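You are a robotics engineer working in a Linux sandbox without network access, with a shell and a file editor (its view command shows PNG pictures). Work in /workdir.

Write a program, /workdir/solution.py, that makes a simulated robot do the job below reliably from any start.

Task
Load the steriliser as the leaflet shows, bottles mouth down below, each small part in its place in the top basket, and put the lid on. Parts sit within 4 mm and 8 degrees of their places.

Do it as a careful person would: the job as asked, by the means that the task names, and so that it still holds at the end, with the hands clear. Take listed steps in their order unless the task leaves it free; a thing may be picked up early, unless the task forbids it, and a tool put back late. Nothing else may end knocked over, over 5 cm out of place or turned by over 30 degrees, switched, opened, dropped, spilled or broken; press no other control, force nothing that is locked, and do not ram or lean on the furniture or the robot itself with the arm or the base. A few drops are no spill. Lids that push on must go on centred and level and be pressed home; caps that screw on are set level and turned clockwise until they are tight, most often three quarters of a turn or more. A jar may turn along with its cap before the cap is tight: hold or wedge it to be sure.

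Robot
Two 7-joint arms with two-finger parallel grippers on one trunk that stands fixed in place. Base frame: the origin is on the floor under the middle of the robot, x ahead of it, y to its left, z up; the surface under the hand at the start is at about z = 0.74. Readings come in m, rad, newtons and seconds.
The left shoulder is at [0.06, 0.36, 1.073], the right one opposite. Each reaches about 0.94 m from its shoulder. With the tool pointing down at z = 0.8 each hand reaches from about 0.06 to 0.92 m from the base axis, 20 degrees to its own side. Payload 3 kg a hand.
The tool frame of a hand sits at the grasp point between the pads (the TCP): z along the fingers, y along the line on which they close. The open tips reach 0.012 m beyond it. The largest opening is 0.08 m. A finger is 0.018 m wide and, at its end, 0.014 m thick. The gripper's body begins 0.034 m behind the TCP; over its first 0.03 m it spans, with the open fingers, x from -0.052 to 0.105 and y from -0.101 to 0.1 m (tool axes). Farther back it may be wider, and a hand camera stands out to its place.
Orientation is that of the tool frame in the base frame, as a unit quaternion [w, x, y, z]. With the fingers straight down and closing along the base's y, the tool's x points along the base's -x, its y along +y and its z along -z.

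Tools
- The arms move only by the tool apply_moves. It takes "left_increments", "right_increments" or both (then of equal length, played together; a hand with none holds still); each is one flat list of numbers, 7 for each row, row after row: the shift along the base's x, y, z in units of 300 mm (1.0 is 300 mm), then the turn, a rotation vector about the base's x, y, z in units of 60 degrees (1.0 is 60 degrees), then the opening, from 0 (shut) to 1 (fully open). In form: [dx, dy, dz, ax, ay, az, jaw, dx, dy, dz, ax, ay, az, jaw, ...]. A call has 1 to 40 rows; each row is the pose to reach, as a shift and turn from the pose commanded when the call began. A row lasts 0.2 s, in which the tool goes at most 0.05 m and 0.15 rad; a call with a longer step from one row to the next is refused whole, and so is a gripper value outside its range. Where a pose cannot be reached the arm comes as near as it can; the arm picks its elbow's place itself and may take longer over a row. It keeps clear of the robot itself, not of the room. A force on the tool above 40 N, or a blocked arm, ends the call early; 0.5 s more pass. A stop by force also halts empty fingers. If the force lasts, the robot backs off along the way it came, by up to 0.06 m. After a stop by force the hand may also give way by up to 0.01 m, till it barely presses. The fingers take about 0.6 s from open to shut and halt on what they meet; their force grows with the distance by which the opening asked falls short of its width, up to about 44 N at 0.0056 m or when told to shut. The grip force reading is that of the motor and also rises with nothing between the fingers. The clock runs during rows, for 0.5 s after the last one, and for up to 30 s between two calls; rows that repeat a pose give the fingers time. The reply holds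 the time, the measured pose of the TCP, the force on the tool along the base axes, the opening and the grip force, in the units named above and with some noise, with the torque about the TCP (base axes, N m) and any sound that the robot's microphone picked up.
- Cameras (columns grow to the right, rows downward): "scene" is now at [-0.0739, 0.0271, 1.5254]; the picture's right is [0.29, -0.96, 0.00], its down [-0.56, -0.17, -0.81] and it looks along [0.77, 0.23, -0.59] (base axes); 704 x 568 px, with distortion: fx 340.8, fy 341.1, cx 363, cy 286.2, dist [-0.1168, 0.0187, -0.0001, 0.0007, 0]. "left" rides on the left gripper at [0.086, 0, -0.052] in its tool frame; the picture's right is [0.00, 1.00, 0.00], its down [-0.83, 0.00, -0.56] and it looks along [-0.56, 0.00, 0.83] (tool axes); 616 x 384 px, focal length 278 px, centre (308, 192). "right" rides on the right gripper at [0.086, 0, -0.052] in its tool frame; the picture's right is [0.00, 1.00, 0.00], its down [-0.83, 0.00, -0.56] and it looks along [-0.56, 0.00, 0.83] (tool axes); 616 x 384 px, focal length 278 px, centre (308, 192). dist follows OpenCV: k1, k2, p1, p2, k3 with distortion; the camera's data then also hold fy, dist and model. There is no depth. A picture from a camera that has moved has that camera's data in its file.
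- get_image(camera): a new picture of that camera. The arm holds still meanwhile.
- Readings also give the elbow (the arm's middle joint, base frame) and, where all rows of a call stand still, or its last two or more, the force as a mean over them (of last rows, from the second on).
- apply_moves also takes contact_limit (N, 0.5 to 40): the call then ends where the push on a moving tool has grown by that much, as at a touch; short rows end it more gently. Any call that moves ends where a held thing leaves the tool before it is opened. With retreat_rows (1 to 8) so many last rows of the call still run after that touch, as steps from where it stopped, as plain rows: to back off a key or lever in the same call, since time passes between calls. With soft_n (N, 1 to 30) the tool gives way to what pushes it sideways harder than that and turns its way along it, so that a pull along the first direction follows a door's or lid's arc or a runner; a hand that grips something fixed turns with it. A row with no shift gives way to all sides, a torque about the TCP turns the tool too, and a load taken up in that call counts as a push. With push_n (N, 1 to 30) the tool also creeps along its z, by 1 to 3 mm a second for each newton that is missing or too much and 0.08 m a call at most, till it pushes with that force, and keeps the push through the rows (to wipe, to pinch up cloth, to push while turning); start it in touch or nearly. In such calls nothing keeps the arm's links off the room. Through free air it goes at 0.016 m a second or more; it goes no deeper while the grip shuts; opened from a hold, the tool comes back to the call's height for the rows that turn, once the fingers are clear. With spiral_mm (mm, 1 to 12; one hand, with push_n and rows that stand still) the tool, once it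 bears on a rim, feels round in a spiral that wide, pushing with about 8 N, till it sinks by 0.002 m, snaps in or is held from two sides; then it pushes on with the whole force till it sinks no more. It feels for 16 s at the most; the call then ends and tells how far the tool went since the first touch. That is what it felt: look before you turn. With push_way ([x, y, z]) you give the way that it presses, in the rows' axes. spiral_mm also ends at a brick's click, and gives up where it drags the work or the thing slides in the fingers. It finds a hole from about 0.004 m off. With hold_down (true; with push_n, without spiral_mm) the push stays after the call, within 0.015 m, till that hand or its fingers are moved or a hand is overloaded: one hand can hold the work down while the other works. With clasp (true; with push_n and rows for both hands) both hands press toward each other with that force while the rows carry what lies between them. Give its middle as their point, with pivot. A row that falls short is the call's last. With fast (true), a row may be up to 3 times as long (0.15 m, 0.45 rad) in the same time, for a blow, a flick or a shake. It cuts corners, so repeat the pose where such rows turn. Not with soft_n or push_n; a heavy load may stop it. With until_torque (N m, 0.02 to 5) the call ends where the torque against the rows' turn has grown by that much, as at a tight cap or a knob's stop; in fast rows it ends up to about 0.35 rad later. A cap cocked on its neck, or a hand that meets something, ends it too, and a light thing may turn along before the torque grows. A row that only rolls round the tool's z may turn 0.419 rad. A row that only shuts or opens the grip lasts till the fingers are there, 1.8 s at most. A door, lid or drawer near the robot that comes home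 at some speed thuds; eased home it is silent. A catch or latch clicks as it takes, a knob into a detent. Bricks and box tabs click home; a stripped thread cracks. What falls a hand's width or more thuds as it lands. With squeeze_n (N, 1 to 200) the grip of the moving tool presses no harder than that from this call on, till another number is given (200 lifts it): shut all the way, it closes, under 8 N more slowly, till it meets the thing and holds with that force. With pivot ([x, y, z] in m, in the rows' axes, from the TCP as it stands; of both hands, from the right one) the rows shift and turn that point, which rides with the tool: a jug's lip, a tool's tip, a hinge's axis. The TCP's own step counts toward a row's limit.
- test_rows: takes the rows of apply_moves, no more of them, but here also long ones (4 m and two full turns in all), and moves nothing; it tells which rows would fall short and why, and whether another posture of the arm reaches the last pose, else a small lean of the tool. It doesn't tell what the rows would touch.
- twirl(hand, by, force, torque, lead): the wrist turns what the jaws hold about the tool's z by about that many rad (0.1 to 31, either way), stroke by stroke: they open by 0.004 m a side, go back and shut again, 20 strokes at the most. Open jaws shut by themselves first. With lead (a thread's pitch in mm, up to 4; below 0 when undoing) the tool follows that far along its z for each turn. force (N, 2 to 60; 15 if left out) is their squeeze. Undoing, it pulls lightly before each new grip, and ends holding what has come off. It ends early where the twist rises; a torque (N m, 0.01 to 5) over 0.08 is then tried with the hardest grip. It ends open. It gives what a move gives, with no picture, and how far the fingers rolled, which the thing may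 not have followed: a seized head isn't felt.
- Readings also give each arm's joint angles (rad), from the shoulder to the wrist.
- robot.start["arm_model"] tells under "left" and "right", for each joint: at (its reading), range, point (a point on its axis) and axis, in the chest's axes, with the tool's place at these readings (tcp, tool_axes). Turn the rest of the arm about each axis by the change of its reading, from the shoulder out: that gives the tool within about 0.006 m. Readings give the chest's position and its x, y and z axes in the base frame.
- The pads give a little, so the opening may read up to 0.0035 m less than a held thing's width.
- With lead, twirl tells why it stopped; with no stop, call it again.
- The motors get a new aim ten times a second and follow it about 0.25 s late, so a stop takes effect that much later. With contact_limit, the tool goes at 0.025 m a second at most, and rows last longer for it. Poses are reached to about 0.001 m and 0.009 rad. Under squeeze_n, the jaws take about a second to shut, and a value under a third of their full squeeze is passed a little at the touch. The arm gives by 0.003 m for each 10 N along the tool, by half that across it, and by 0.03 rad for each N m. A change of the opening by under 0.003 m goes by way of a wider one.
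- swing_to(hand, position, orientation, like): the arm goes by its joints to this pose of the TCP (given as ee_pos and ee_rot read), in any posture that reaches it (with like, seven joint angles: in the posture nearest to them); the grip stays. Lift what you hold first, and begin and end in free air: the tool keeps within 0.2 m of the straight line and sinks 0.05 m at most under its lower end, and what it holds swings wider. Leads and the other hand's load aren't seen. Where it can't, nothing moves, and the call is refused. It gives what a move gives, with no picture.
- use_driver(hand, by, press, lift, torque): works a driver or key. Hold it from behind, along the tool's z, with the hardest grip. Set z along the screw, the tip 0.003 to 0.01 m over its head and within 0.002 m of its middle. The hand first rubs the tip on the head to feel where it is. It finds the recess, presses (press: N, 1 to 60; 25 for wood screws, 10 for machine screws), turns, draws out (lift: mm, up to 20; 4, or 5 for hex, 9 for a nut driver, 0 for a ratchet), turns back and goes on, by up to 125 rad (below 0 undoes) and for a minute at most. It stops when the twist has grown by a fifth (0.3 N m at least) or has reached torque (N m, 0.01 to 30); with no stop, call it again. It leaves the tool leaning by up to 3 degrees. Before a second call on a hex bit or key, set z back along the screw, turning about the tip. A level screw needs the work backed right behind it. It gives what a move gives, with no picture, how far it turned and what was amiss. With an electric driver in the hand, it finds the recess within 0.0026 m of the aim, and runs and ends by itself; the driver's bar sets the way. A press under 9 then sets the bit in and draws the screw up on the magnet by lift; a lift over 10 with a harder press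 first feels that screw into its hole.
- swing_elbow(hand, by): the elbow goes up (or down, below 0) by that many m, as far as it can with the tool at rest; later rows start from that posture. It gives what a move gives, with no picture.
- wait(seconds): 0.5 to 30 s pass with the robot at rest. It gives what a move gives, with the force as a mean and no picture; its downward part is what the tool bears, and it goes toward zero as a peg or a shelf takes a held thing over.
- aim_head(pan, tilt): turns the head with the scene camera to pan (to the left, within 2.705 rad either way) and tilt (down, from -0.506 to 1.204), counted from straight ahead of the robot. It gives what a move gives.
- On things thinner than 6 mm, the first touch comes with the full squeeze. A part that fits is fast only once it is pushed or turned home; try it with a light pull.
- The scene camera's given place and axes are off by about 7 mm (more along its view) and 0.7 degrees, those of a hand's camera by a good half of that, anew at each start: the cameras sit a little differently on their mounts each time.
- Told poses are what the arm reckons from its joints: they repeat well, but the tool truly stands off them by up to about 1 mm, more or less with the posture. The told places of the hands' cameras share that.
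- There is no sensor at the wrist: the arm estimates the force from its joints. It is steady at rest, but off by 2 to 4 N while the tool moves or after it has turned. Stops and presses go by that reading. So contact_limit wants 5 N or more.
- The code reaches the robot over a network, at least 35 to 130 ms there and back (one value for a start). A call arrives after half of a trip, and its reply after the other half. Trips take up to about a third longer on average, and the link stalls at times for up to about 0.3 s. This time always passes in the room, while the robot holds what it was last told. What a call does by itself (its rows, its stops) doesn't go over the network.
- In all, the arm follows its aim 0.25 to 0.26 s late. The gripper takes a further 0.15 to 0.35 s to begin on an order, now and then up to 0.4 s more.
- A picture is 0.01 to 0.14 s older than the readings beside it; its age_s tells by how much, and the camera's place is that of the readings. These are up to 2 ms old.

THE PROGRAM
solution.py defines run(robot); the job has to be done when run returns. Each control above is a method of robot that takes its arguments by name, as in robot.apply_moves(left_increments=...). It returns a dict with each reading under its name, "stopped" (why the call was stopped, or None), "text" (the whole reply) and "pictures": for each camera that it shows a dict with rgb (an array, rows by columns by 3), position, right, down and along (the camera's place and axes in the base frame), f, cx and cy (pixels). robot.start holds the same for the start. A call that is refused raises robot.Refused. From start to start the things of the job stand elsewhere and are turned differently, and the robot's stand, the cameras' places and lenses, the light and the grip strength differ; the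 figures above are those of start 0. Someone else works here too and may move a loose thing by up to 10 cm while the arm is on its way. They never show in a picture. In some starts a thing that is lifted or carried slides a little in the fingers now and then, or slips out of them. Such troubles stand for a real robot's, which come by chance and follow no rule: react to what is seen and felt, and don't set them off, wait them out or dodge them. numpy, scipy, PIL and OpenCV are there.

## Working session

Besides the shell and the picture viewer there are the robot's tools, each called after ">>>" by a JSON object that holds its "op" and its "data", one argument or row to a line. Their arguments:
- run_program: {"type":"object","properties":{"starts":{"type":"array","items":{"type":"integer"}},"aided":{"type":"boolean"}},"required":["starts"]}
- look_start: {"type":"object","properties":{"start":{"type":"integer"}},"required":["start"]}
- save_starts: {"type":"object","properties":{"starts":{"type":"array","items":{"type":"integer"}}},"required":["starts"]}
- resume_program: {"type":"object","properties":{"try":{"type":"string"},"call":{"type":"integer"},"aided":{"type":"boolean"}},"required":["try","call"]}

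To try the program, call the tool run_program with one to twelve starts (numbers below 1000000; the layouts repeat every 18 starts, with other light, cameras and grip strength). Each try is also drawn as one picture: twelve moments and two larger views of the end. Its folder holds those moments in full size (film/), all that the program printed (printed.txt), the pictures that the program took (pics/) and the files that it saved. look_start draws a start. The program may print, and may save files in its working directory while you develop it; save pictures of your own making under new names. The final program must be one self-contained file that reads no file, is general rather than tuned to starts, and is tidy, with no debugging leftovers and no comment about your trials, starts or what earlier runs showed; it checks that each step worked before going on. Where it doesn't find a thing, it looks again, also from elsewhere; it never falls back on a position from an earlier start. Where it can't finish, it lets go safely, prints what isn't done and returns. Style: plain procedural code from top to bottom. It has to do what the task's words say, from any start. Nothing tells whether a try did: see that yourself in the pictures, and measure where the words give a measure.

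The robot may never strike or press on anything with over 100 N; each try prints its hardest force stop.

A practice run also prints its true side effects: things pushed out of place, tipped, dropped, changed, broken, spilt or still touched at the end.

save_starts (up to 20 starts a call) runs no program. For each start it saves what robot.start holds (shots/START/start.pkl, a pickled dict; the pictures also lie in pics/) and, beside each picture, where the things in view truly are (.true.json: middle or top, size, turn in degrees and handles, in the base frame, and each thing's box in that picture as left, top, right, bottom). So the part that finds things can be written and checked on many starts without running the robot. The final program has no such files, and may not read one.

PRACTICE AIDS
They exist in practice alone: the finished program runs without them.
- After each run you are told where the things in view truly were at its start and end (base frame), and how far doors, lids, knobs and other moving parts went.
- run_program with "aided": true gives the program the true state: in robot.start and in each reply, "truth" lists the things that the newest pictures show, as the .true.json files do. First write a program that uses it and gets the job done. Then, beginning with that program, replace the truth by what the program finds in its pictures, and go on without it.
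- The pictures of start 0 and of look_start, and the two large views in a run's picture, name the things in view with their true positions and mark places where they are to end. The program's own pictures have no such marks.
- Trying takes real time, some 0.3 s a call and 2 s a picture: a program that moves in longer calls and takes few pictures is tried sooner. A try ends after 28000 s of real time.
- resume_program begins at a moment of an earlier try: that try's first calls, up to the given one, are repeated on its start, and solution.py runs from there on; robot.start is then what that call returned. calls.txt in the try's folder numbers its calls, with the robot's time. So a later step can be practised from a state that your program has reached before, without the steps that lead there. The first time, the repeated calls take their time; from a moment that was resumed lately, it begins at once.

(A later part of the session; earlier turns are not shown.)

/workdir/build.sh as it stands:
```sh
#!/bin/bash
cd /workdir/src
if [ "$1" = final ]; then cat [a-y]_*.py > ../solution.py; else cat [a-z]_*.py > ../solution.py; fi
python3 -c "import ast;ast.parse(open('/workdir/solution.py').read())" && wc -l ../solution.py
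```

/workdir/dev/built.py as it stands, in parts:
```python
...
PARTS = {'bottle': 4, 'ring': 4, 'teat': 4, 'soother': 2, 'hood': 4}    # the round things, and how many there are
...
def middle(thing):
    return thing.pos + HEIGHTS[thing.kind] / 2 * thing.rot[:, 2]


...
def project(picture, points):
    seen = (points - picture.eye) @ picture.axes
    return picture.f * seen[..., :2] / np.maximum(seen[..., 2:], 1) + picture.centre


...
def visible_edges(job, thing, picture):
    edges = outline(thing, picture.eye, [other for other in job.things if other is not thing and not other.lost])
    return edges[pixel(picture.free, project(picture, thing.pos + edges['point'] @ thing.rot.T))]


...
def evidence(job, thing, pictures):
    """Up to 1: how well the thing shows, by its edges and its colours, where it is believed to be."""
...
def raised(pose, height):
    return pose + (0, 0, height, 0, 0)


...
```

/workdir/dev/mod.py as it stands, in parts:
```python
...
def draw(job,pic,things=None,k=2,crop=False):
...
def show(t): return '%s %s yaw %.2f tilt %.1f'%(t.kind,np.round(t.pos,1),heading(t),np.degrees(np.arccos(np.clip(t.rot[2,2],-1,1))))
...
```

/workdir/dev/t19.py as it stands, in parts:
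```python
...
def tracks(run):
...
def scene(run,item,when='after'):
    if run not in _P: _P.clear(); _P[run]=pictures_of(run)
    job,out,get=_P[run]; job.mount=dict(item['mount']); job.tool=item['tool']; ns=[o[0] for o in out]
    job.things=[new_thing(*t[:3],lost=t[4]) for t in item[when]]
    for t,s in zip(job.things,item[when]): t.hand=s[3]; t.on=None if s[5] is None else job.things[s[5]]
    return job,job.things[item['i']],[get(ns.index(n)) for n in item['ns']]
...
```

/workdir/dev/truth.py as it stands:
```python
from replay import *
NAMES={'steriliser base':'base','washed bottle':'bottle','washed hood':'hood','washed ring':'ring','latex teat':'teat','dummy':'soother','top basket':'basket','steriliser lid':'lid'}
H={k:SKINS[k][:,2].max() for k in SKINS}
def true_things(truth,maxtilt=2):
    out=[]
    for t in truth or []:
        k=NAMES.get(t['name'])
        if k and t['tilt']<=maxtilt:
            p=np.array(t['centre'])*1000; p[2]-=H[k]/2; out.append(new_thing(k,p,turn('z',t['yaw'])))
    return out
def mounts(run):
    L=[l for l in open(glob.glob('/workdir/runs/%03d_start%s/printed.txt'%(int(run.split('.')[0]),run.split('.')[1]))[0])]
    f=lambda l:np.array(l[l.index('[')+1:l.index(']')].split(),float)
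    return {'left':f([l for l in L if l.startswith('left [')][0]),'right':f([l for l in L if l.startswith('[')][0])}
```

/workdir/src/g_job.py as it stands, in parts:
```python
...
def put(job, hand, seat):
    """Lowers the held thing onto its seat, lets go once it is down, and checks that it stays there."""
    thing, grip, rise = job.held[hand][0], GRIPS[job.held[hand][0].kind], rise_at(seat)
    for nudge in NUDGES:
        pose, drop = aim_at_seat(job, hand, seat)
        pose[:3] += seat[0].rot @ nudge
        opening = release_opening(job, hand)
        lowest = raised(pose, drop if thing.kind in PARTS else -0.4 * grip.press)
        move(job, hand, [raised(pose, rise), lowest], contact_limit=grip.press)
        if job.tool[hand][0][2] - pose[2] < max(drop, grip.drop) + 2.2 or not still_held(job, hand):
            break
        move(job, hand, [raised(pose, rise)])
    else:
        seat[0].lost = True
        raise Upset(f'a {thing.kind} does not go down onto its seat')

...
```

View /tmp/a.png

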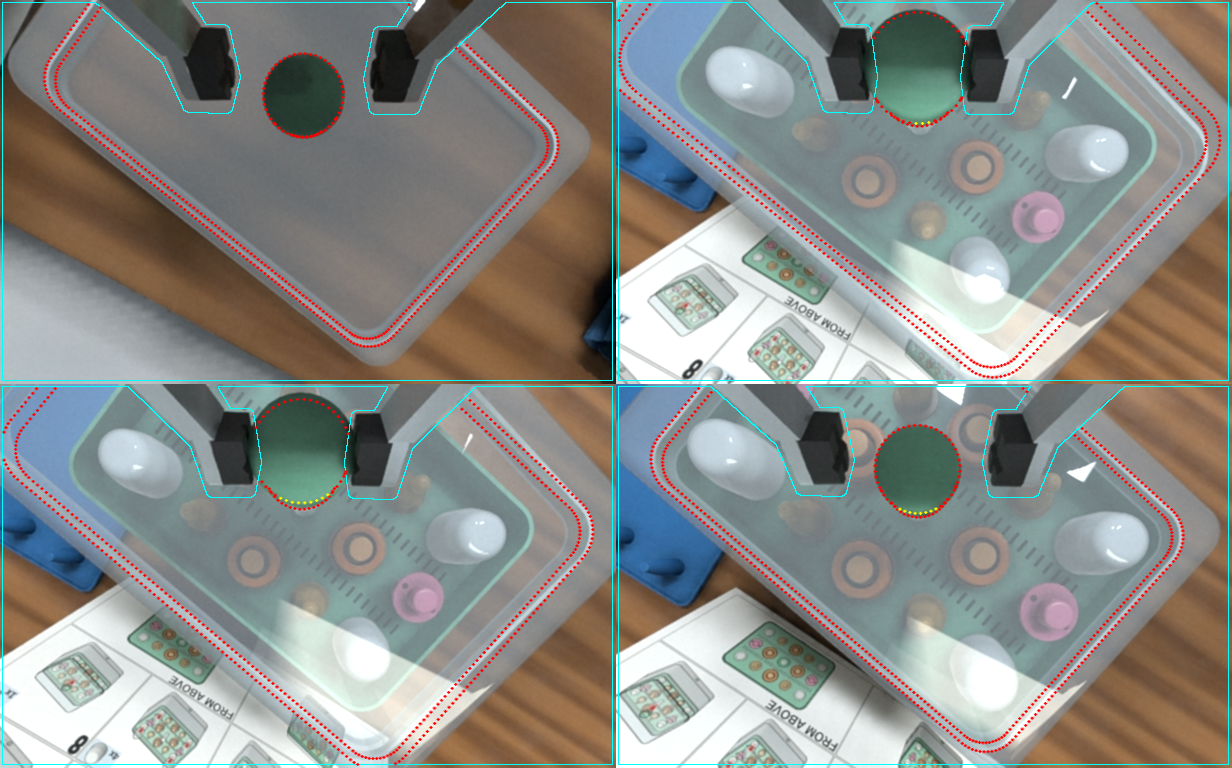

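```bash
cd /workdir && python3 - <<'E'
p='src/g_job.py'; s=open(p).read()
s=s.replace("lowest = raised(pose, drop if thing.kind in PARTS else -0.4 * grip.press)","lowest = raised(pose, drop if thing.kind in PARTS else -14)")
open(p,'w').write(s)
E
./build.sh
```

```text
1502 ../solution.py
```

>>> {"op": "run_program", "data": {
  "starts": [30,32,33,34,100,101,102,103,104,105],
  "aided": true
}}

```text
start 30: the program ran to its end; ended at 592 s after 259 calls; force stops 0; side effects: none; picture: runs/016_start30/film.png
truly, at the start (base frame, m): steriliser base middle [0.635, 0.092, 0.818], turned -84.0 degrees; washed bottle middle [0.828, -0.212, 0.794], turned -90.0 degrees; washed hood middle [0.764, -0.212, 0.765], turned -90.0 degrees; washed ring middle [0.7, -0.212, 0.754], turned -90.0 degrees; latex teat middle [0.636, -0.212, 0.763], turned -90.0 degrees; washed bottle middle [0.828, -0.284, 0.794], turned -90.0 degrees; washed hood middle [0.764, -0.284, 0.765], turned -90.0 degrees; washed ring middle [0.7, -0.284, 0.754], turned -90.0 degrees; latex teat middle [0.636, -0.284, 0.763], turned -90.0 degrees; washed bottle middle [0.828, -0.356, 0.794], turned -90.0 degrees; washed hood middle [0.764, -0.356, 0.765], turned -90.0 degrees; washed ring middle [0.7, -0.356, 0.754], turned -90.0 degrees; latex teat middle [0.636, -0.356, 0.763], turned -90.0 degrees; washed bottle middle [0.828, -0.428, 0.794], turned -90.0 degrees; washed hood middle [0.764, -0.428, 0.765], turned -90.0 degrees; washed ring middle [0.7, -0.428, 0.754], turned -90.0 degrees
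truly, at the end (base frame, m): steriliser base middle [0.635, 0.092, 0.818], turned -84.0 degrees; washed bottle middle [0.603, 0.016, 0.836], turned -94.0 degrees; washed hood middle [0.681, 0.2, 0.915], turned -14.0 degrees; washed ring middle [0.58, 0.086, 0.904], turned -114.0 degrees; latex teat middle [0.574, 0.138, 0.913], turned -44.0 degrees; washed bottle middle [0.682, 0.024, 0.836], turned -94.0 degrees; washed hood middle [0.591, -0.018, 0.915], turned -95.0 degrees; washed ring middle [0.63, 0.144, 0.904], turned -74.0 degrees; latex teat middle [0.586, 0.035, 0.913], turned -83.0 degrees; washed bottle middle [0.668, 0.168, 0.836], turned -94.0 degrees; washed hood middle [0.702, -0.006, 0.915], turned -94.0 degrees; washed ring middle [0.692, 0.098, 0.904], turned -94.0 degrees; latex teat middle [0.698, 0.045, 0.913], turned -94.0 degrees; washed bottle middle [0.587, 0.159, 0.836], turned -94.0 degrees; washed hood middle [0.57, 0.189, 0.915], turned -95.0 degrees; washed ring middle [0.641, 0.04, 0.904], turned -84.0 degrees

start 32: the program ran to its end; ended at 584 s after 258 calls; force stops 0; side effects: none; picture: runs/016_start32/film.png
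truly, at the start (base frame, m): steriliser base middle [0.636, 0.028, 0.818], turned -73.0 degrees; washed bottle middle [0.828, -0.212, 0.794], turned -90.0 degrees; washed hood middle [0.764, -0.212, 0.765], turned -90.0 degrees; washed ring middle [0.7, -0.212, 0.754], turned -90.0 degrees; latex teat middle [0.636, -0.212, 0.763], turned -90.0 degrees; washed bottle middle [0.828, -0.284, 0.794], turned -90.0 degrees; washed hood middle [0.764, -0.284, 0.765], turned -90.0 degrees; washed ring middle [0.7, -0.284, 0.754], turned -90.0 degrees; latex teat middle [0.636, -0.284, 0.763], turned -90.0 degrees; washed bottle middle [0.828, -0.356, 0.794], turned -90.0 degrees; washed hood middle [0.764, -0.356, 0.765], turned -90.0 degrees; washed ring middle [0.7, -0.356, 0.754], turned -90.0 degrees; latex teat middle [0.636, -0.356, 0.763], turned -90.0 degrees; washed bottle middle [0.828, -0.428, 0.794], turned -90.0 degrees; washed hood middle [0.764, -0.428, 0.765], turned -90.0 degrees; washed ring middle [0.7, -0.428, 0.754], turned -90.0 degrees
truly, at the end (base frame, m): steriliser base middle [0.636, 0.028, 0.818], turned -73.0 degrees; washed bottle middle [0.619, -0.053, 0.836], turned -93.0 degrees; washed hood middle [0.72, -0.055, 0.915], turned -93.0 degrees; washed ring middle [0.582, 0.012, 0.904], turned -53.0 degrees; latex teat middle [0.597, -0.038, 0.913], turned -94.0 degrees; washed hood middle [0.552, 0.11, 0.915], turned -93.0 degrees; washed ring middle [0.62, 0.078, 0.904], turned -63.0 degrees; latex teat middle [0.674, 0.095, 0.913], turned -93.0 degrees; washed hood middle [0.614, -0.088, 0.915], turned -93.0 degrees; washed ring middle [0.688, 0.044, 0.904], turned -84.0 degrees; latex teat middle [0.704, -0.005, 0.913], turned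 -83.0 degrees; washed bottle middle [0.695, -0.028, 0.836], turned -93.0 degrees; washed hood middle [0.659, 0.143, 0.915], turned -83.0 degrees; washed ring middle [0.65, -0.022, 0.904], turned -93.0 degrees; latex teat middle [0.566, 0.062, 0.913], turned -82.0 degrees; dummy middle [0.604, 0.128, 0.916], turned -73.0 degrees

start 33: the program ran to its end; ended at 772 s after 353 calls; force stops 0; side effects: none; picture: runs/016_start33/film.png
truly, at the start (base frame, m): steriliser base middle [0.618, -0.077, 0.818], turned -80.0 degrees; washed bottle middle [0.828, -0.312, 0.794], turned -90.0 degrees; washed hood middle [0.764, -0.312, 0.765], turned -90.0 degrees; washed ring middle [0.7, -0.312, 0.754], turned -90.0 degrees; latex teat middle [0.636, -0.312, 0.763], turned -90.0 degrees; washed bottle middle [0.828, -0.384, 0.794], turned -90.0 degrees; washed hood middle [0.764, -0.384, 0.765], turned -90.0 degrees; washed ring middle [0.7, -0.384, 0.754], turned -90.0 degrees; latex teat middle [0.636, -0.384, 0.763], turned -90.0 degrees; washed bottle middle [0.828, -0.456, 0.794], turned -90.0 degrees; washed hood middle [0.764, -0.456, 0.765], turned -90.0 degrees; washed ring middle [0.7, -0.456, 0.754], turned -90.0 degrees; latex teat middle [0.636, -0.456, 0.763], turned -90.0 degrees; washed bottle middle [0.828, -0.528, 0.794], turned -90.0 degrees; washed hood middle [0.764, -0.528, 0.765], turned -90.0 degrees; washed ring middle [0.7, -0.528, 0.754], turned -90.0 degrees
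truly, at the end (base frame, m): steriliser base middle [0.618, -0.077, 0.818], turned -80.0 degrees; washed bottle middle [0.67, -0.141, 0.836], turned -90.0 degrees; washed hood middle [0.692, -0.168, 0.915], turned -90.0 degrees; washed ring middle [0.564, -0.086, 0.904], turned -110.0 degrees; latex teat middle [0.572, -0.136, 0.913], turned -101.0 degrees; washed hood middle [0.581, -0.187, 0.915], turned -90.0 degrees; washed ring middle [0.609, -0.025, 0.904], turned -70.0 degrees; latex teat middle [0.682, -0.118, 0.913], turned -80.0 degrees; washed bottle middle [0.566, -0.012, 0.836], turned -91.0 degrees; washed hood middle [0.546, 0.017, 0.915], turned -90.0 degrees; washed ring middle [0.674, -0.066, 0.904], turned -90.0 degrees; latex teat middle [0.665, -0.015, 0.913], turned -90.0 degrees; washed bottle middle [0.591, -0.154, 0.836], turned -90.0 degrees; washed hood middle [0.656, 0.035, 0.915], turned -90.0 degrees; washed ring middle [0.627, -0.127, 0.904], turned -80.0 degrees; latex teat middle [0.554, -0.035, 0.913], turned -80.0 degrees

start 34: the program ran to its end; ended at 509 s after 209 calls; force stops 0; side effects: none; picture: runs/016_start34/film.png
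truly, at the start (base frame, m): steriliser base middle [0.614, 0.018, 0.818], turned -85.0 degrees; washed bottle middle [0.828, -0.212, 0.794], turned -90.0 degrees; washed hood middle [0.764, -0.212, 0.765], turned -90.0 degrees; washed ring middle [0.7, -0.212, 0.754], turned -90.0 degrees; latex teat middle [0.636, -0.212, 0.763], turned -90.0 degrees; washed bottle middle [0.828, -0.284, 0.794], turned -90.0 degrees; washed hood middle [0.764, -0.284, 0.765], turned -90.0 degrees; washed ring middle [0.7, -0.284, 0.754], turned -90.0 degrees; latex teat middle [0.636, -0.284, 0.763], turned -90.0 degrees; washed bottle middle [0.828, -0.356, 0.794], turned -90.0 degrees; washed hood middle [0.764, -0.356, 0.765], turned -90.0 degrees; washed ring middle [0.7, -0.356, 0.754], turned -90.0 degrees; latex teat middle [0.636, -0.356, 0.763], turned -90.0 degrees; washed bottle middle [0.828, -0.428, 0.794], turned -90.0 degrees; washed hood middle [0.764, -0.428, 0.765], turned -90.0 degrees; washed ring middle [0.7, -0.428, 0.754], turned -90.0 degrees
truly, at the end (base frame, m): steriliser base middle [0.614, 0.018, 0.818], turned -85.0 degrees; washed bottle middle [0.58, -0.057, 0.836], turned -86.0 degrees; washed hood middle [0.764, -0.212, 0.765], turned -90.0 degrees; washed ring middle [0.619, -0.033, 0.904], turned -86.0 degrees; latex teat middle [0.562, -0.037, 0.913], turned -105.0 degrees; washed bottle middle [0.66, -0.051, 0.836], turned -83.0 degrees; washed hood middle [0.764, -0.284, 0.765], turned -90.0 degrees; washed ring middle [0.61, 0.071, 0.904], turned -75.0 degrees; latex teat middle [0.675, -0.029, 0.913], turned -99.0 degrees; washed hood middle [0.764, -0.356, 0.765], turned -90.0 degrees; washed ring middle [0.67, 0.023, 0.904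], turned -85.0 degrees; latex teat middle [0.666, 0.076, 0.913], turned -86.0 degrees; washed hood middle [0.764, -0.428, 0.765], turned -90.0 degrees; washed ring middle [0.558, 0.016, 0.904], turned -105.0 degrees; latex teat middle [0.554, 0.067, 0.913], turned -76.0 degrees; dummy middle [0.606, 0.123, 0.916], turned -86.0 degrees

start 100: the program ran to its end; ended at 643 s after 278 calls; force stops 0; side effects: none; picture: runs/016_start100/film.png
truly, at the start (base frame, m): steriliser base middle [0.654, 0.097, 0.818], turned -100.0 degrees; washed bottle middle [0.862, -0.159, 0.794], turned -89.0 degrees; washed hood middle [0.798, -0.161, 0.765], turned -89.0 degrees; washed ring middle [0.734, -0.162, 0.754], turned -89.0 degrees; latex teat middle [0.67, -0.163, 0.763], turned -89.0 degrees; washed bottle middle [0.863, -0.231, 0.794], turned -89.0 degrees; washed hood middle [0.799, -0.233, 0.765], turned -89.0 degrees; washed ring middle [0.735, -0.234, 0.754], turned -89.0 degrees; latex teat middle [0.671, -0.235, 0.763], turned -89.0 degrees; washed bottle middle [0.864, -0.303, 0.794], turned -89.0 degrees; washed hood middle [0.8, -0.305, 0.765], turned -89.0 degrees; washed ring middle [0.736, -0.306, 0.754], turned -89.0 degrees; latex teat middle [0.672, -0.307, 0.763], turned -89.0 degrees; washed bottle middle [0.866, -0.375, 0.794], turned -89.0 degrees; washed hood middle [0.802, -0.377, 0.765], turned -89.0 degrees; washed ring middle [0.738, -0.378, 0.754], turned -89.0 degrees
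truly, at the end (base frame, m): steriliser base middle [0.654, 0.097, 0.818], turned -100.0 degrees; washed bottle middle [0.602, 0.032, 0.836], turned -113.0 degrees; washed hood middle [0.727, 0.188, 0.915], turned -20.0 degrees; washed ring middle [0.645, 0.046, 0.904], turned -90.0 degrees; latex teat middle [0.718, 0.138, 0.913], turned 32.0 degrees; washed bottle middle [0.68, 0.018, 0.836], turned -90.0 degrees; washed hood middle [0.618, 0.208, 0.915], turned -70.0 degrees; washed ring middle [0.71, 0.087, 0.904], turned -89.0 degrees; latex teat middle [0.699, 0.036, 0.913], turned -91.0 degrees; washed bottle middle [0.626, 0.175, 0.836], turned -60.0 degrees; washed hood middle [0.581, 0.003, 0.915], turned -90.0 degrees; washed ring middle [0.664, 0.148, 0.904], turned -80.0 degrees; latex teat middle [0.59, 0.056, 0.913], turned -91.0 degrees; washed hood middle [0.691, -0.017, 0.915], turned -90.0 degrees; washed ring middle [0.598, 0.107, 0.904], turned -100.0 degrees; latex teat middle [0.608, 0.158, 0.913], turned -90.0 degrees

start 101: the program ran to its end; ended at 615 s after 267 calls; force stops 0; side effects: none; picture: runs/016_start101/film.png
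truly, at the start (base frame, m): steriliser base middle [0.663, 0.123, 0.818], turned -107.0 degrees; washed bottle middle [0.858, -0.162, 0.794], turned -90.0 degrees; washed hood middle [0.794, -0.161, 0.765], turned -90.0 degrees; washed ring middle [0.73, -0.161, 0.754], turned -90.0 degrees; latex teat middle [0.666, -0.161, 0.763], turned -90.0 degrees; washed bottle middle [0.858, -0.234, 0.794], turned -90.0 degrees; washed hood middle [0.794, -0.233, 0.765], turned -90.0 degrees; washed ring middle [0.73, -0.233, 0.754], turned -90.0 degrees; latex teat middle [0.666, -0.233, 0.763], turned -90.0 degrees; washed bottle middle [0.858, -0.306, 0.794], turned -90.0 degrees; washed hood middle [0.794, -0.305, 0.765], turned -90.0 degrees; washed ring middle [0.73, -0.305, 0.754], turned -90.0 degrees; latex teat middle [0.666, -0.305, 0.763], turned -90.0 degrees; washed bottle middle [0.857, -0.378, 0.794], turned -90.0 degrees; washed hood middle [0.793, -0.377, 0.765], turned -90.0 degrees; washed ring middle [0.729, -0.377, 0.754], turned -90.0 degrees
truly, at the end (base frame, m): steriliser base middle [0.663, 0.123, 0.818], turned -107.0 degrees; washed bottle middle [0.602, 0.065, 0.836], turned -96.0 degrees; washed hood middle [0.745, 0.206, 0.915], turned 4.0 degrees; washed ring middle [0.647, 0.072, 0.904], turned -106.0 degrees; latex teat middle [0.594, 0.089, 0.913], turned -106.0 degrees; washed bottle middle [0.68, 0.042, 0.836], turned -107.0 degrees; washed hood middle [0.637, 0.237, 0.915], turned -26.0 degrees; washed ring middle [0.716, 0.106, 0.904], turned -96.0 degrees; latex teat middle [0.624, 0.188, 0.913], turned -97.0 degrees; washed bottle middle [0.646, 0.203, 0.836], turned -117.0 degrees; washed hood middle [0.578, 0.038,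 0.915], turned -87.0 degrees; washed ring middle [0.677, 0.172, 0.904], turned -77.0 degrees; latex teat middle [0.731, 0.156, 0.913], turned -127.0 degrees; washed hood middle [0.686, 0.006, 0.915], turned -96.0 degrees; washed ring middle [0.608, 0.138, 0.904], turned -87.0 degrees; latex teat middle [0.701, 0.056, 0.913], turned -97.0 degrees

start 102: the program ran to its end; ended at 594 s after 262 calls; force stops 0; side effects: none; picture: runs/016_start102/film.png
truly, at the start (base frame, m): steriliser base middle [0.635, 0.092, 0.818], turned -84.0 degrees; washed bottle middle [0.828, -0.212, 0.794], turned -90.0 degrees; washed hood middle [0.764, -0.212, 0.765], turned -90.0 degrees; washed ring middle [0.7, -0.212, 0.754], turned -90.0 degrees; latex teat middle [0.636, -0.212, 0.763], turned -90.0 degrees; washed bottle middle [0.828, -0.284, 0.794], turned -90.0 degrees; washed hood middle [0.764, -0.284, 0.765], turned -90.0 degrees; washed ring middle [0.7, -0.284, 0.754], turned -90.0 degrees; latex teat middle [0.636, -0.284, 0.763], turned -90.0 degrees; washed bottle middle [0.828, -0.356, 0.794], turned -90.0 degrees; washed hood middle [0.764, -0.356, 0.765], turned -90.0 degrees; washed ring middle [0.7, -0.356, 0.754], turned -90.0 degrees; latex teat middle [0.636, -0.356, 0.763], turned -90.0 degrees; washed bottle middle [0.828, -0.428, 0.794], turned -90.0 degrees; washed hood middle [0.764, -0.428, 0.765], turned -90.0 degrees; washed ring middle [0.7, -0.428, 0.754], turned -90.0 degrees
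truly, at the end (base frame, m): steriliser base middle [0.635, 0.092, 0.818], turned -84.0 degrees; washed bottle middle [0.602, 0.017, 0.836], turned -94.0 degrees; washed hood middle [0.68, 0.202, 0.915], turned -13.0 degrees; washed ring middle [0.579, 0.086, 0.904], turned -58.0 degrees; latex teat middle [0.585, 0.034, 0.913], turned -91.0 degrees; washed bottle middle [0.682, 0.025, 0.836], turned -94.0 degrees; washed hood middle [0.591, -0.017, 0.915], turned -93.0 degrees; washed ring middle [0.629, 0.144, 0.904], turned -73.0 degrees; latex teat middle [0.573, 0.138, 0.913], turned -93.0 degrees; washed bottle middle [0.588, 0.16, 0.836], turned -94.0 degrees; washed hood middle [0.703, -0.006, 0.915], turned -103.0 degrees; washed ring middle [0.691, 0.099, 0.904], turned -83.0 degrees; latex teat middle [0.696, 0.047, 0.913], turned -81.0 degrees; washed hood middle [0.568, 0.188, 0.915], turned -93.0 degrees; washed ring middle [0.641, 0.041, 0.904], turned -94.0 degrees; latex teat middle [0.686, 0.15, 0.913], turned -111.0 degrees

start 103: the program ran to its end; ended at 643 s after 276 calls; force stops 0; side effects: none; picture: runs/016_start103/film.png
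truly, at the start (base frame, m): steriliser base middle [0.651, 0.1, 0.818], turned -112.0 degrees; washed bottle middle [0.863, -0.159, 0.794], turned -89.0 degrees; washed hood middle [0.799, -0.16, 0.765], turned -89.0 degrees; washed ring middle [0.735, -0.161, 0.754], turned -89.0 degrees; latex teat middle [0.671, -0.162, 0.763], turned -89.0 degrees; washed bottle middle [0.864, -0.231, 0.794], turned -89.0 degrees; washed hood middle [0.8, -0.232, 0.765], turned -89.0 degrees; washed ring middle [0.736, -0.233, 0.754], turned -89.0 degrees; latex teat middle [0.672, -0.234, 0.763], turned -89.0 degrees; washed bottle middle [0.865, -0.303, 0.794], turned -89.0 degrees; washed hood middle [0.801, -0.304, 0.765], turned -89.0 degrees; washed ring middle [0.737, -0.305, 0.754], turned -89.0 degrees; latex teat middle [0.673, -0.306, 0.763], turned -89.0 degrees; washed bottle middle [0.866, -0.375, 0.794], turned -89.0 degrees; washed hood middle [0.802, -0.376, 0.765], turned -89.0 degrees; washed ring middle [0.738, -0.377, 0.754], turned -89.0 degrees
truly, at the end (base frame, m): steriliser base middle [0.651, 0.1, 0.818], turned -112.0 degrees; washed hood middle [0.64, 0.216, 0.915], turned -62.0 degrees; washed ring middle [0.633, 0.052, 0.904], turned -92.0 degrees; latex teat middle [0.62, 0.168, 0.913], turned -110.0 degrees; washed bottle middle [0.662, 0.018, 0.836], turned -92.0 degrees; washed hood middle [0.744, 0.175, 0.915], turned -12.0 degrees; washed ring middle [0.704, 0.078, 0.904], turned -93.0 degrees; latex teat middle [0.684, 0.031, 0.913], turned -92.0 degrees; washed hood middle [0.561, 0.024, 0.915], turned -101.0 degrees; washed ring middle [0.671, 0.148, 0.904], turned -72.0 degrees; latex teat middle [0.581, 0.072, 0.913], turned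 -94.0 degrees; washed hood middle [0.665, -0.018, 0.915], turned -92.0 degrees; washed ring middle [0.6, 0.12, 0.904], turned -132.0 degrees; latex teat middle [0.724, 0.126, 0.913], turned -112.0 degrees; dummy middle [0.613, 0.003, 0.916], turned -112.0 degrees; dummy middle [0.691, 0.197, 0.916], turned 68.0 degrees

start 104: the program ran to its end; ended at 593 s after 267 calls; force stops 0; side effects: none; picture: runs/016_start104/film.png
truly, at the start (base frame, m): steriliser base middle [0.636, 0.029, 0.818], turned -73.0 degrees; washed bottle middle [0.828, -0.212, 0.794], turned -90.0 degrees; washed hood middle [0.764, -0.212, 0.765], turned -90.0 degrees; washed ring middle [0.7, -0.212, 0.754], turned -90.0 degrees; latex teat middle [0.636, -0.212, 0.763], turned -90.0 degrees; washed bottle middle [0.828, -0.284, 0.794], turned -90.0 degrees; washed hood middle [0.764, -0.284, 0.765], turned -90.0 degrees; washed ring middle [0.7, -0.284, 0.754], turned -90.0 degrees; latex teat middle [0.636, -0.284, 0.763], turned -90.0 degrees; washed bottle middle [0.828, -0.356, 0.794], turned -90.0 degrees; washed hood middle [0.764, -0.356, 0.765], turned -90.0 degrees; washed ring middle [0.7, -0.356, 0.754], turned -90.0 degrees; latex teat middle [0.636, -0.356, 0.763], turned -90.0 degrees; washed bottle middle [0.828, -0.428, 0.794], turned -90.0 degrees; washed hood middle [0.764, -0.428, 0.765], turned -90.0 degrees; washed ring middle [0.7, -0.428, 0.754], turned -90.0 degrees
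truly, at the end (base frame, m): steriliser base middle [0.636, 0.029, 0.818], turned -73.0 degrees; washed bottle middle [0.619, -0.052, 0.836], turned -103.0 degrees; washed hood middle [0.719, -0.055, 0.915], turned -93.0 degrees; washed ring middle [0.582, 0.012, 0.904], turned 177.0 degrees; latex teat middle [0.598, -0.037, 0.913], turned -92.0 degrees; washed hood middle [0.552, 0.111, 0.915], turned -84.0 degrees; washed ring middle [0.621, 0.078, 0.904], turned -62.0 degrees; latex teat middle [0.567, 0.062, 0.913], turned -97.0 degrees; washed hood middle [0.612, -0.087, 0.915], turned -93.0 degrees; washed ring middle [0.69, 0.045, 0.904], turned -93.0 degrees; latex teat middle [0.704, -0.005, 0.913], turned -82.0 degrees; washed bottle middle [0.696, -0.028, 0.836], turned -93.0 degrees; washed hood middle [0.658, 0.143, 0.915], turned -93.0 degrees; washed ring middle [0.651, -0.021, 0.904], turned -83.0 degrees; latex teat middle [0.674, 0.095, 0.913], turned -83.0 degrees; dummy middle [0.605, 0.128, 0.916], turned -73.0 degrees

start 105: the program ran to its end; ended at 649 s after 293 calls; force stops 0; side effects: none; picture: runs/016_start105/film.png
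truly, at the start (base frame, m): steriliser base middle [0.618, -0.077, 0.818], turned -80.0 degrees; washed bottle middle [0.828, -0.312, 0.794], turned -90.0 degrees; washed hood middle [0.764, -0.312, 0.765], turned -90.0 degrees; washed ring middle [0.7, -0.312, 0.754], turned -90.0 degrees; latex teat middle [0.636, -0.312, 0.763], turned -90.0 degrees; washed bottle middle [0.828, -0.384, 0.794], turned -90.0 degrees; washed hood middle [0.764, -0.384, 0.765], turned -90.0 degrees; washed ring middle [0.7, -0.384, 0.754], turned -90.0 degrees; latex teat middle [0.636, -0.384, 0.763], turned -90.0 degrees; washed bottle middle [0.828, -0.456, 0.794], turned -90.0 degrees; washed hood middle [0.764, -0.456, 0.765], turned -90.0 degrees; washed ring middle [0.7, -0.456, 0.754], turned -90.0 degrees; latex teat middle [0.636, -0.456, 0.763], turned -90.0 degrees; washed bottle middle [0.828, -0.528, 0.794], turned -90.0 degrees; washed hood middle [0.764, -0.528, 0.765], turned -90.0 degrees; washed ring middle [0.7, -0.528, 0.754], turned -90.0 degrees
truly, at the end (base frame, m): steriliser base middle [0.618, -0.077, 0.818], turned -80.0 degrees; washed bottle middle [0.671, -0.141, 0.836], turned -90.0 degrees; washed hood middle [0.655, 0.035, 0.915], turned -100.0 degrees; washed ring middle [0.563, -0.086, 0.904], turned -110.0 degrees; latex teat middle [0.571, -0.138, 0.913], turned -98.0 degrees; washed hood middle [0.544, 0.015, 0.915], turned -90.0 degrees; washed ring middle [0.608, -0.025, 0.904], turned -69.0 degrees; latex teat middle [0.682, -0.118, 0.913], turned -170.0 degrees; washed bottle middle [0.567, -0.012, 0.836], turned -91.0 degrees; washed hood middle [0.579, -0.189, 0.915], turned -90.0 degrees; washed ring middle [0.673, -0.068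, 0.904], turned -90.0 degrees; latex teat middle [0.664, -0.016, 0.913], turned -90.0 degrees; washed bottle middle [0.591, -0.155, 0.836], turned -91.0 degrees; washed hood middle [0.69, -0.17, 0.915], turned -90.0 degrees; washed ring middle [0.626, -0.128, 0.904], turned -80.0 degrees; latex teat middle [0.553, -0.034, 0.913], turned -50.0 degrees
```

```bash
cd /workdir/dev && python3 odd.py 16
```

```text
== 016_start100
lid left [653.  97. 916.] lean 1 [0. 0.] cost 16 tip 42+2 yaw 50 tilt 0 w 34 cpu 0.3
   in hand lid 0.50 [-0.   0.6  0.5] [ 0.8 -0.3 -0.1]
calls 278 time [643.1] cpu 55
  TRUE bo 1.1/0/0 1.0/0/0 1.0/0/0 1.5/0/0 | ba ? | ri 1.0/1/0 0.2/1/0 0.9/1/0 0.9/1/0 | te ? 0.5/1/0 0.5/1/0 1.1/1/0 | so ? ? | ho 1.6/0/0 1.7/0/0 1.3/0/0 1.9/0/0 | li ?
== 016_start101
soother right [ 602. -160.  744.] lean 0 [-104.    0.] cost 48 tip 31.5+0 yaw 50 tilt 30 w 17 cpu 0.4
   in hand soother 0.80 [ 5.7  0.9 -1.4] [-0.5  5.7 -0.3]
hood right [ 795. -161.  744.] lean 0 [-104.   56.] cost 96 tip 10+2 yaw 140 tilt 35 w 41 cpu 0.5
   track1 hood 0.01 UNSEEN [0. 0. 0.] [0. 0. 0.]
Looking again: a hood is no longer where it was
   track3 hood 0.01 UNSEEN [0. 0. 0.] [0. 0. 0.]
FIND hood found 0.93 [ 716.9 -183.7  744.4] lean 1 head -90 cpu 2
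calls 267 time [614.9] cpu 57
  TRUE bo 0.6/0/0 1.6/0/0 1.9/0/0 0.5/0/0 | ba ? | ri 1.4/1/0 1.5/1/0 2.0/1/0 0.8/1/0 | te 1.3/1/0 0.8/1/0 0.7/1/0 ? | so ? ? | ho !3.4/0/0 2.0/0/0 2.2/0/0 1.2/0/0 | li ?
== 016_start102
soother right [ 573. -212.  744.] lean 0 [104.   0.] cost 1 tip 31.5+0 yaw 100 tilt 0 w 17 cpu 0.4
   in hand soother 0.76 [-13.3   0.    2.4] [ -0.1 -17.9  -0. ]
   in hand soother 0.76 [13.4 -0.  -0.5] [-0.1 18.6 -0. ]
lid left [903. 489. 740.] lean 0 [0. 0.] cost 60 tip 42+0 yaw -160 tilt 35 w 34 cpu 0.3
   in hand lid 0.66 [-4.5 -0.   4.9] [-0.5 -0.7  1.4]
calls 262 time [594.2] cpu 55
  TRUE bo 0.7/0/0 1.2/0/0 1.1/0/0 0.5/0/0 | ba ? | ri 0.6/1/0 0.9/1/0 0.3/1/0 1.2/1/0 | te 0.9/1/0 ? 0.5/1/0 0.9/1/0 | so ? ? | ho 1.6/0/0 0.7/0/0 0.9/0/0 1.5/0/0 | li ?
== 016_start103
bottle right [ 866. -304.  744.] lean 0 [-72. -40.] cost 25 tip 75+0 yaw 40 tilt -15 w 48 cpu 0.3
   track1 bottle 0.46 UNSEEN [0. 0. 0.] [0. 0. 0.]
   track1 bottle 0.45 UNSEEN [0. 0. 0.] [0. 0. 0.]
   track1 bottle 0.47 UNSEEN [0. 0. 0.] [0. 0. 0.]
Looking again: a bottle does not show on its seat
lid left [934. 516. 740.] lean 0 [0. 0.] cost 111 tip 42+0 yaw -160 tilt 40 w 34 cpu 0.2
   in hand lid 0.65 [-7.   0.3  5.5] [ 0.2  0.8 -0.5]
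calls 276 time [642.7] cpu 56
  TRUE bo 1.3/0/0 1.0/0/0 1.1/0/0 0.9/0/0 | ba ? | ri 0.6/1/0 1.5/1/0 1.3/1/0 1.5/1/0 | te 1.9/1/0 2.0/1/0 1.6/1/0 0.6/1/0 | so ? 1.1/1/0/y0 | ho 2.4/0/0 2.2/0/0 1.0/0/0 1.2/0/0 | li ?
== 016_start104
calls 267 time [593.5] cpu 56
  TRUE bo 1.4/0/0 0.6/0/0 0.5/0/0 0.7/0/0 | ba ? | ri 0.8/1/0 0.3/1/0 0.8/1/0 0.6/1/0 | te 0.4/1/0 ? 0.4/1/0 1.0/1/0 | so ? ? | ho 1.1/0/0 2.2/0/0 0.9/0/0 1.3/0/0 | li ?
== 016_start105
teat right [ 636. -384.  744.] lean 0 [52. 56.] cost 14 tip 4.5+0 yaw 140 tilt 0 w 23 cpu 1.1
   in hand teat 0.68 [ 3.2  0.9 -1.2] [-0.2 18.4  0. ]
soother right [ 572. -312.  744.] lean 0 [104.   0.] cost 1 tip 31.5+0 yaw 70 tilt 0 w 17 cpu 0.3
   in hand soother 0.72 [-16.   -0.2   1.2] [  0.1 -18.8   0. ]
   track1 soother 0.76 [ -5.  -13.8  -0.4] [ 0. -0.  0.]
Looking again: a soother does not show on its seat
LOOK [('so', '16.9', '-0.6', '2.5')]
soother right [ 631. -194.  895.] lean 2 [104.   0.] cost 16 tip 31.5+0 yaw 70 tilt 0 w 17 cpu 0.3
   in hand soother 0.77 [-12.2   0.2   0.2] [ -0.2 -16.2  -0. ]
   in hand soother 0.66 [13.4  0.6  2. ] [-0.8 25.6 -0.1]
hood right [ 765. -529.  744.] lean 0 [104.  56.] cost 40 tip 10+4 yaw 50 tilt 0 w 41 cpu 0.6
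   in hand hood 0.57 [ 0.1  0.1 -0.1] [ 0.5 -0.8  0. ]
calls 293 time [648.5] cpu 59
  TRUE bo 1.4/0/0 1.2/0/0 0.2/0/0 1.1/0/0 | ba ? | ri 1.3/1/0 1.1/1/0 0.7/1/0 0.7/1/0 | te ? 0.1/1/0 0.9/1/0 0.5/1/0 | so ? ? | ho 1.1/0/0 0.2/0/0 1.9/0/0 1.2/0/0 | li ?
== 016_start30
calls 259 time [591.8] cpu 55
  TRUE bo 0.8/0/0 0.8/0/0 0.3/0/0 0.7/0/0 | ba ? | ri 0.5/1/0 0.6/1/0 0.7/1/0 1.3/1/0 | te 0.2/1/0 ? 1.4/1/0 2.2/1/0 | so ? ? | ho 1.7/0/0 1.7/0/0 1.1/0/0 0.6/0/0 | li ?
== 016_start32
calls 258 time [584.4] cpu 56
  TRUE bo 0.3/0/0 1.3/0/0 0.5/0/0 1.2/0/0 | ba ? | ri 0.8/1/0 1.2/1/0 0.6/1/0 1.6/1/0 | te ? 1.0/1/0 0.7/1/0 0.8/1/0 | so ? ? | ho 1.1/0/0 0.8/0/0 1.2/0/0 0.1/0/0 | li ?
== 016_start33
soother right [ 573. -312.  744.] lean 0 [104.   0.] cost 1 tip 31.5+0 yaw 70 tilt 0 w 17 cpu 0.3
   in hand soother 0.74 [-16.2   0.5   2.3] [ -0.5 -18.5  -0.1]
   track1 soother 0.78 [ -2.6 -13.8  -0.3] [ 0.  -0.1  0. ]
Looking again: a soother does not show on its seat
LOOK [('so', '16.3', '-0.5', '1.9')]
soother right [ 634. -194.  895.] lean 2 [104.   0.] cost 16 tip 31.5+0 yaw 70 tilt 0 w 17 cpu 0.3
   track1 soother 0.51 [-0.6  0.5  0.1] [0. 0. 0.]
   in hand soother 0.69 [-13.5   0.9   1.4] [ -0.6 -15.8  -0.1]
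   track1 soother 0.66 [ -6.1 -14.4  -0.1] [ 0.  0. -0.]
Looking again: a soother does not show on its seat
LOOK [('so', '17.0', '-0.5', '3.6')]
soother right [ 631. -194.  895.] lean 4 [104.   0.] cost 19 tip 31.5+0 yaw 80 tilt 0 w 17 cpu 0.3
   track1 soother 0.57 [-0.4  0.5 -0.3] [ 0. -0. -0.]
   in hand soother 0.71 [-11.6   0.8   0.7] [ -0.6 -15.   -0.2]
   let go [ 0.3 -2.4  5.7] drop 0 yaw 80 tilt 19
   track1 soother 0.32 UNSEEN [0. 0. 0.] [0. 0. 0.]
   track1 soother 0.35 UNSEEN [0. 0. 0.] [0. 0. 0.]
   track1 soother 0.32 UNSEEN [0. 0. 0.] [0. 0. 0.]
Looking again: a soother does not show on its seat
   track3 soother 0.53 [ -3.6 -19.1  -0.4] [ 0.2 -0.   0. ]
LOOK [('so', '22.5', '-0.4', '0.3')]
soother right [ 633. -201.  895.] lean 0 [104.   0.] cost 7 tip 31.5+0 yaw 80 tilt 0 w 17 cpu 0.3
   track1 soother 0.56 [-0.2 -0.6 -0.3] [0. 0. 0.]
   in hand soother 0.75 [-14.9   0.    1. ] [ -0.2 -18.   -0. ]
   track1 soother 0.39 UNSEEN [0. 0. 0.] [0. 0. 0.]
   track1 soother 0.38 UNSEEN [0. 0. 0.] [0. 0. 0.]
   track1 soother 0.38 UNSEEN [0. 0. 0.] [0. 0. 0.]
Looking again: a soother does not show on its seat
   track3 soother 0.59 [ -3.2 -17.8  -0.7] [1.9 0.5 0. ]
LOOK [('so', '21.2', '-0.7', '1.8')]
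soother right [ 633. -199.  895.] lean 2 [104.   0.] cost 14 tip 31.5+0 yaw 80 tilt -5 w 17 cpu 0.3
   in hand soother 0.57 [-0.4 -0.5  0.2] [ 0.8 -0.1 -0. ]
   track1 soother 0.54 [-0.5 -0.2 -0.2] [ 0.  0. -0.]
calls 353 time [772.3] cpu 67
  TRUE bo 1.0/0/0 0.2/0/0 0.9/0/0 0.1/0/0 | ba ? | ri 0.8/1/0 1.2/1/0 1.4/1/0 1.5/1/0 | te ? 1.4/1/0 1.9/1/0 0.5/1/0 | so ? ? | ho 1.8/0/0 0.9/0/0 2.1/0/0 1.9/0/0 | li ?
== 016_start34
soother right [ 571. -284.  744.] lean 0 [104.   0.] cost 1 tip 31.5+0 yaw 50 tilt 0 w 17 cpu 0.4
   in hand soother 0.80 [-20.3   0.5   5.6] [ -0.4 -15.6  -0.1]
   track1 soother 0.15 UNSEEN [0. 0. 0.] [0. 0. 0.]
   track1 soother 0.16 UNSEEN [0. 0. 0.] [0. 0. 0.]
   track1 soother 0.10 UNSEEN [0. 0. 0.] [0. 0. 0.]
Looking again: a soother does not show on its seat
   track3 soother 0.22 UNSEEN [0. 0. 0.] [0. 0. 0.]
FIND soother found 0.10 [616.1 -97.7 895.7] lean 59 head -88 cpu 22
Stopped, as no hand can get hold of a soother. Not in place: soother, hood, hood, hood, hood, lid
calls 209 time [509.3] cpu 72
  TRUE bo 0.3/0/0 1.4/0/0 0.5/0/0 0.8/0/0 | ba ? | ri 1.3/1/0 0.9/1/0 2.9/1/0 0.2/1/0 | te ? 1.5/1/0 1.8/1/0 0.7/1/0 | so ? ? | ho ? ? ? ? | li ?
```

```bash
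cd /workdir/dev && cat > t24.py <<'E'
"""crop of before/after fits: t24.py RUN kind idx,idx"""
from t19 import *
run=sys.argv[1]; I=[i for i in tracks(run) if i['kind'] in sys.argv[2].split(',')]; rows=[]
print([(k,i['fn'][:6],i['ns'][0],i['before'][i['i']][3]) for k,i in enumerate(I)])
for k in sys.argv[3].split(','):
    ims=[]
    job,t,P=scene(run,I[int(k)],'before'); c=project(P[0],middle(t)).astype(int); R=70
    def crop(im,k): 
        im=np.pad(im,((R*k,R*k),(R*k,R*k),(0,0))); return im[c[1]*k:(c[1]+2*R)*k,c[0]*k:(c[0]+2*R)*k][::-1,::-1]
    ims.append(crop(cv2.resize(np.clip(P[0].smooth*1.3,0,255).astype(np.uint8),None,fx=3,fy=3,interpolation=cv2.INTER_CUBIC),3))
    for when in ('before','after'):
        job,t,P=scene(run,I[int(k)],when); print(k,when,show(t),'%.2f'%evidence(job,t,P),len(visible_edges(job,t,P[0])))
        ims.append(crop(draw(job,P[0],[t],k=3),3))
    rows.append(np.hstack(ims))
cv2.imwrite('/tmp/a.png',np.vstack(rows)[...,::-1])
E
python3 t24.py 16.34 soother 1,2 2>&1 | tail
```

```text
[(0, 'track', 176, None), (1, 'track', 180, 'right'), (2, 'track', 184, None), (3, 'track', 186, None), (4, 'track', 190, 'right'), (5, 'track', 194, None), (6, 'track', 198, None), (7, 'track', 202, None), (8, 'track', 204, None), (9, 'find_p', 204, None)]
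1 before soother [604.4 121.4 955.9] yaw -85.51 tilt 0.1 0.76 53
1 after soother [604.4 121.7 956.3] yaw -85.51 tilt 0.4 0.77 52
2 before soother [605.9 121.6 895.3] yaw -85.51 tilt 0.0 0.82 80
2 after soother [605.6 121.4 895.5] yaw -85.51 tilt 0.0 0.82 80
```

```bash
cd /workdir/dev && python3 t24.py 16.34 soother 4,5 2>&1 | tail -4; cp /tmp/a.png /tmp/b.png; python3 t24.py 16.102 soother 4 2>&1 | tail -3; python3 -c "
import cv2,numpy as np
cv2.imwrite('/tmp/a.png',np.vstack([cv2.imread('/tmp/b.png'),cv2.imread('/tmp/a.png')]))"
```

```text
4 before soother [622.1 -85.4 955.7] yaw -85.40 tilt 0.2 0.58 54
4 after soother [633.4 -68.5 950.1] yaw -84.27 tilt 15.7 0.80 39
5 before soother [621.6 -86.1 895.5] yaw -85.66 tilt 0.0 0.00 79
5 after soother [621.6 -86.1 895.5] yaw -85.66 tilt 0.0 0.00 79
[(0, 'track', 173, None), (1, 'track', 177, 'right'), (2, 'track', 181, None), (3, 'track', 183, None), (4, 'track', 187, 'right'), (5, 'track', 192, 'right'), (6, 'track', 196, None), (7, 'track', 240, None), (8, 'track', 240, None)]
4 before soother [648.1 -10.7 956.9] yaw -83.74 tilt 0.2 0.50 55
4 after soother [644.4   2.  954.5] yaw -84.16 tilt 17.9 0.76 40
```

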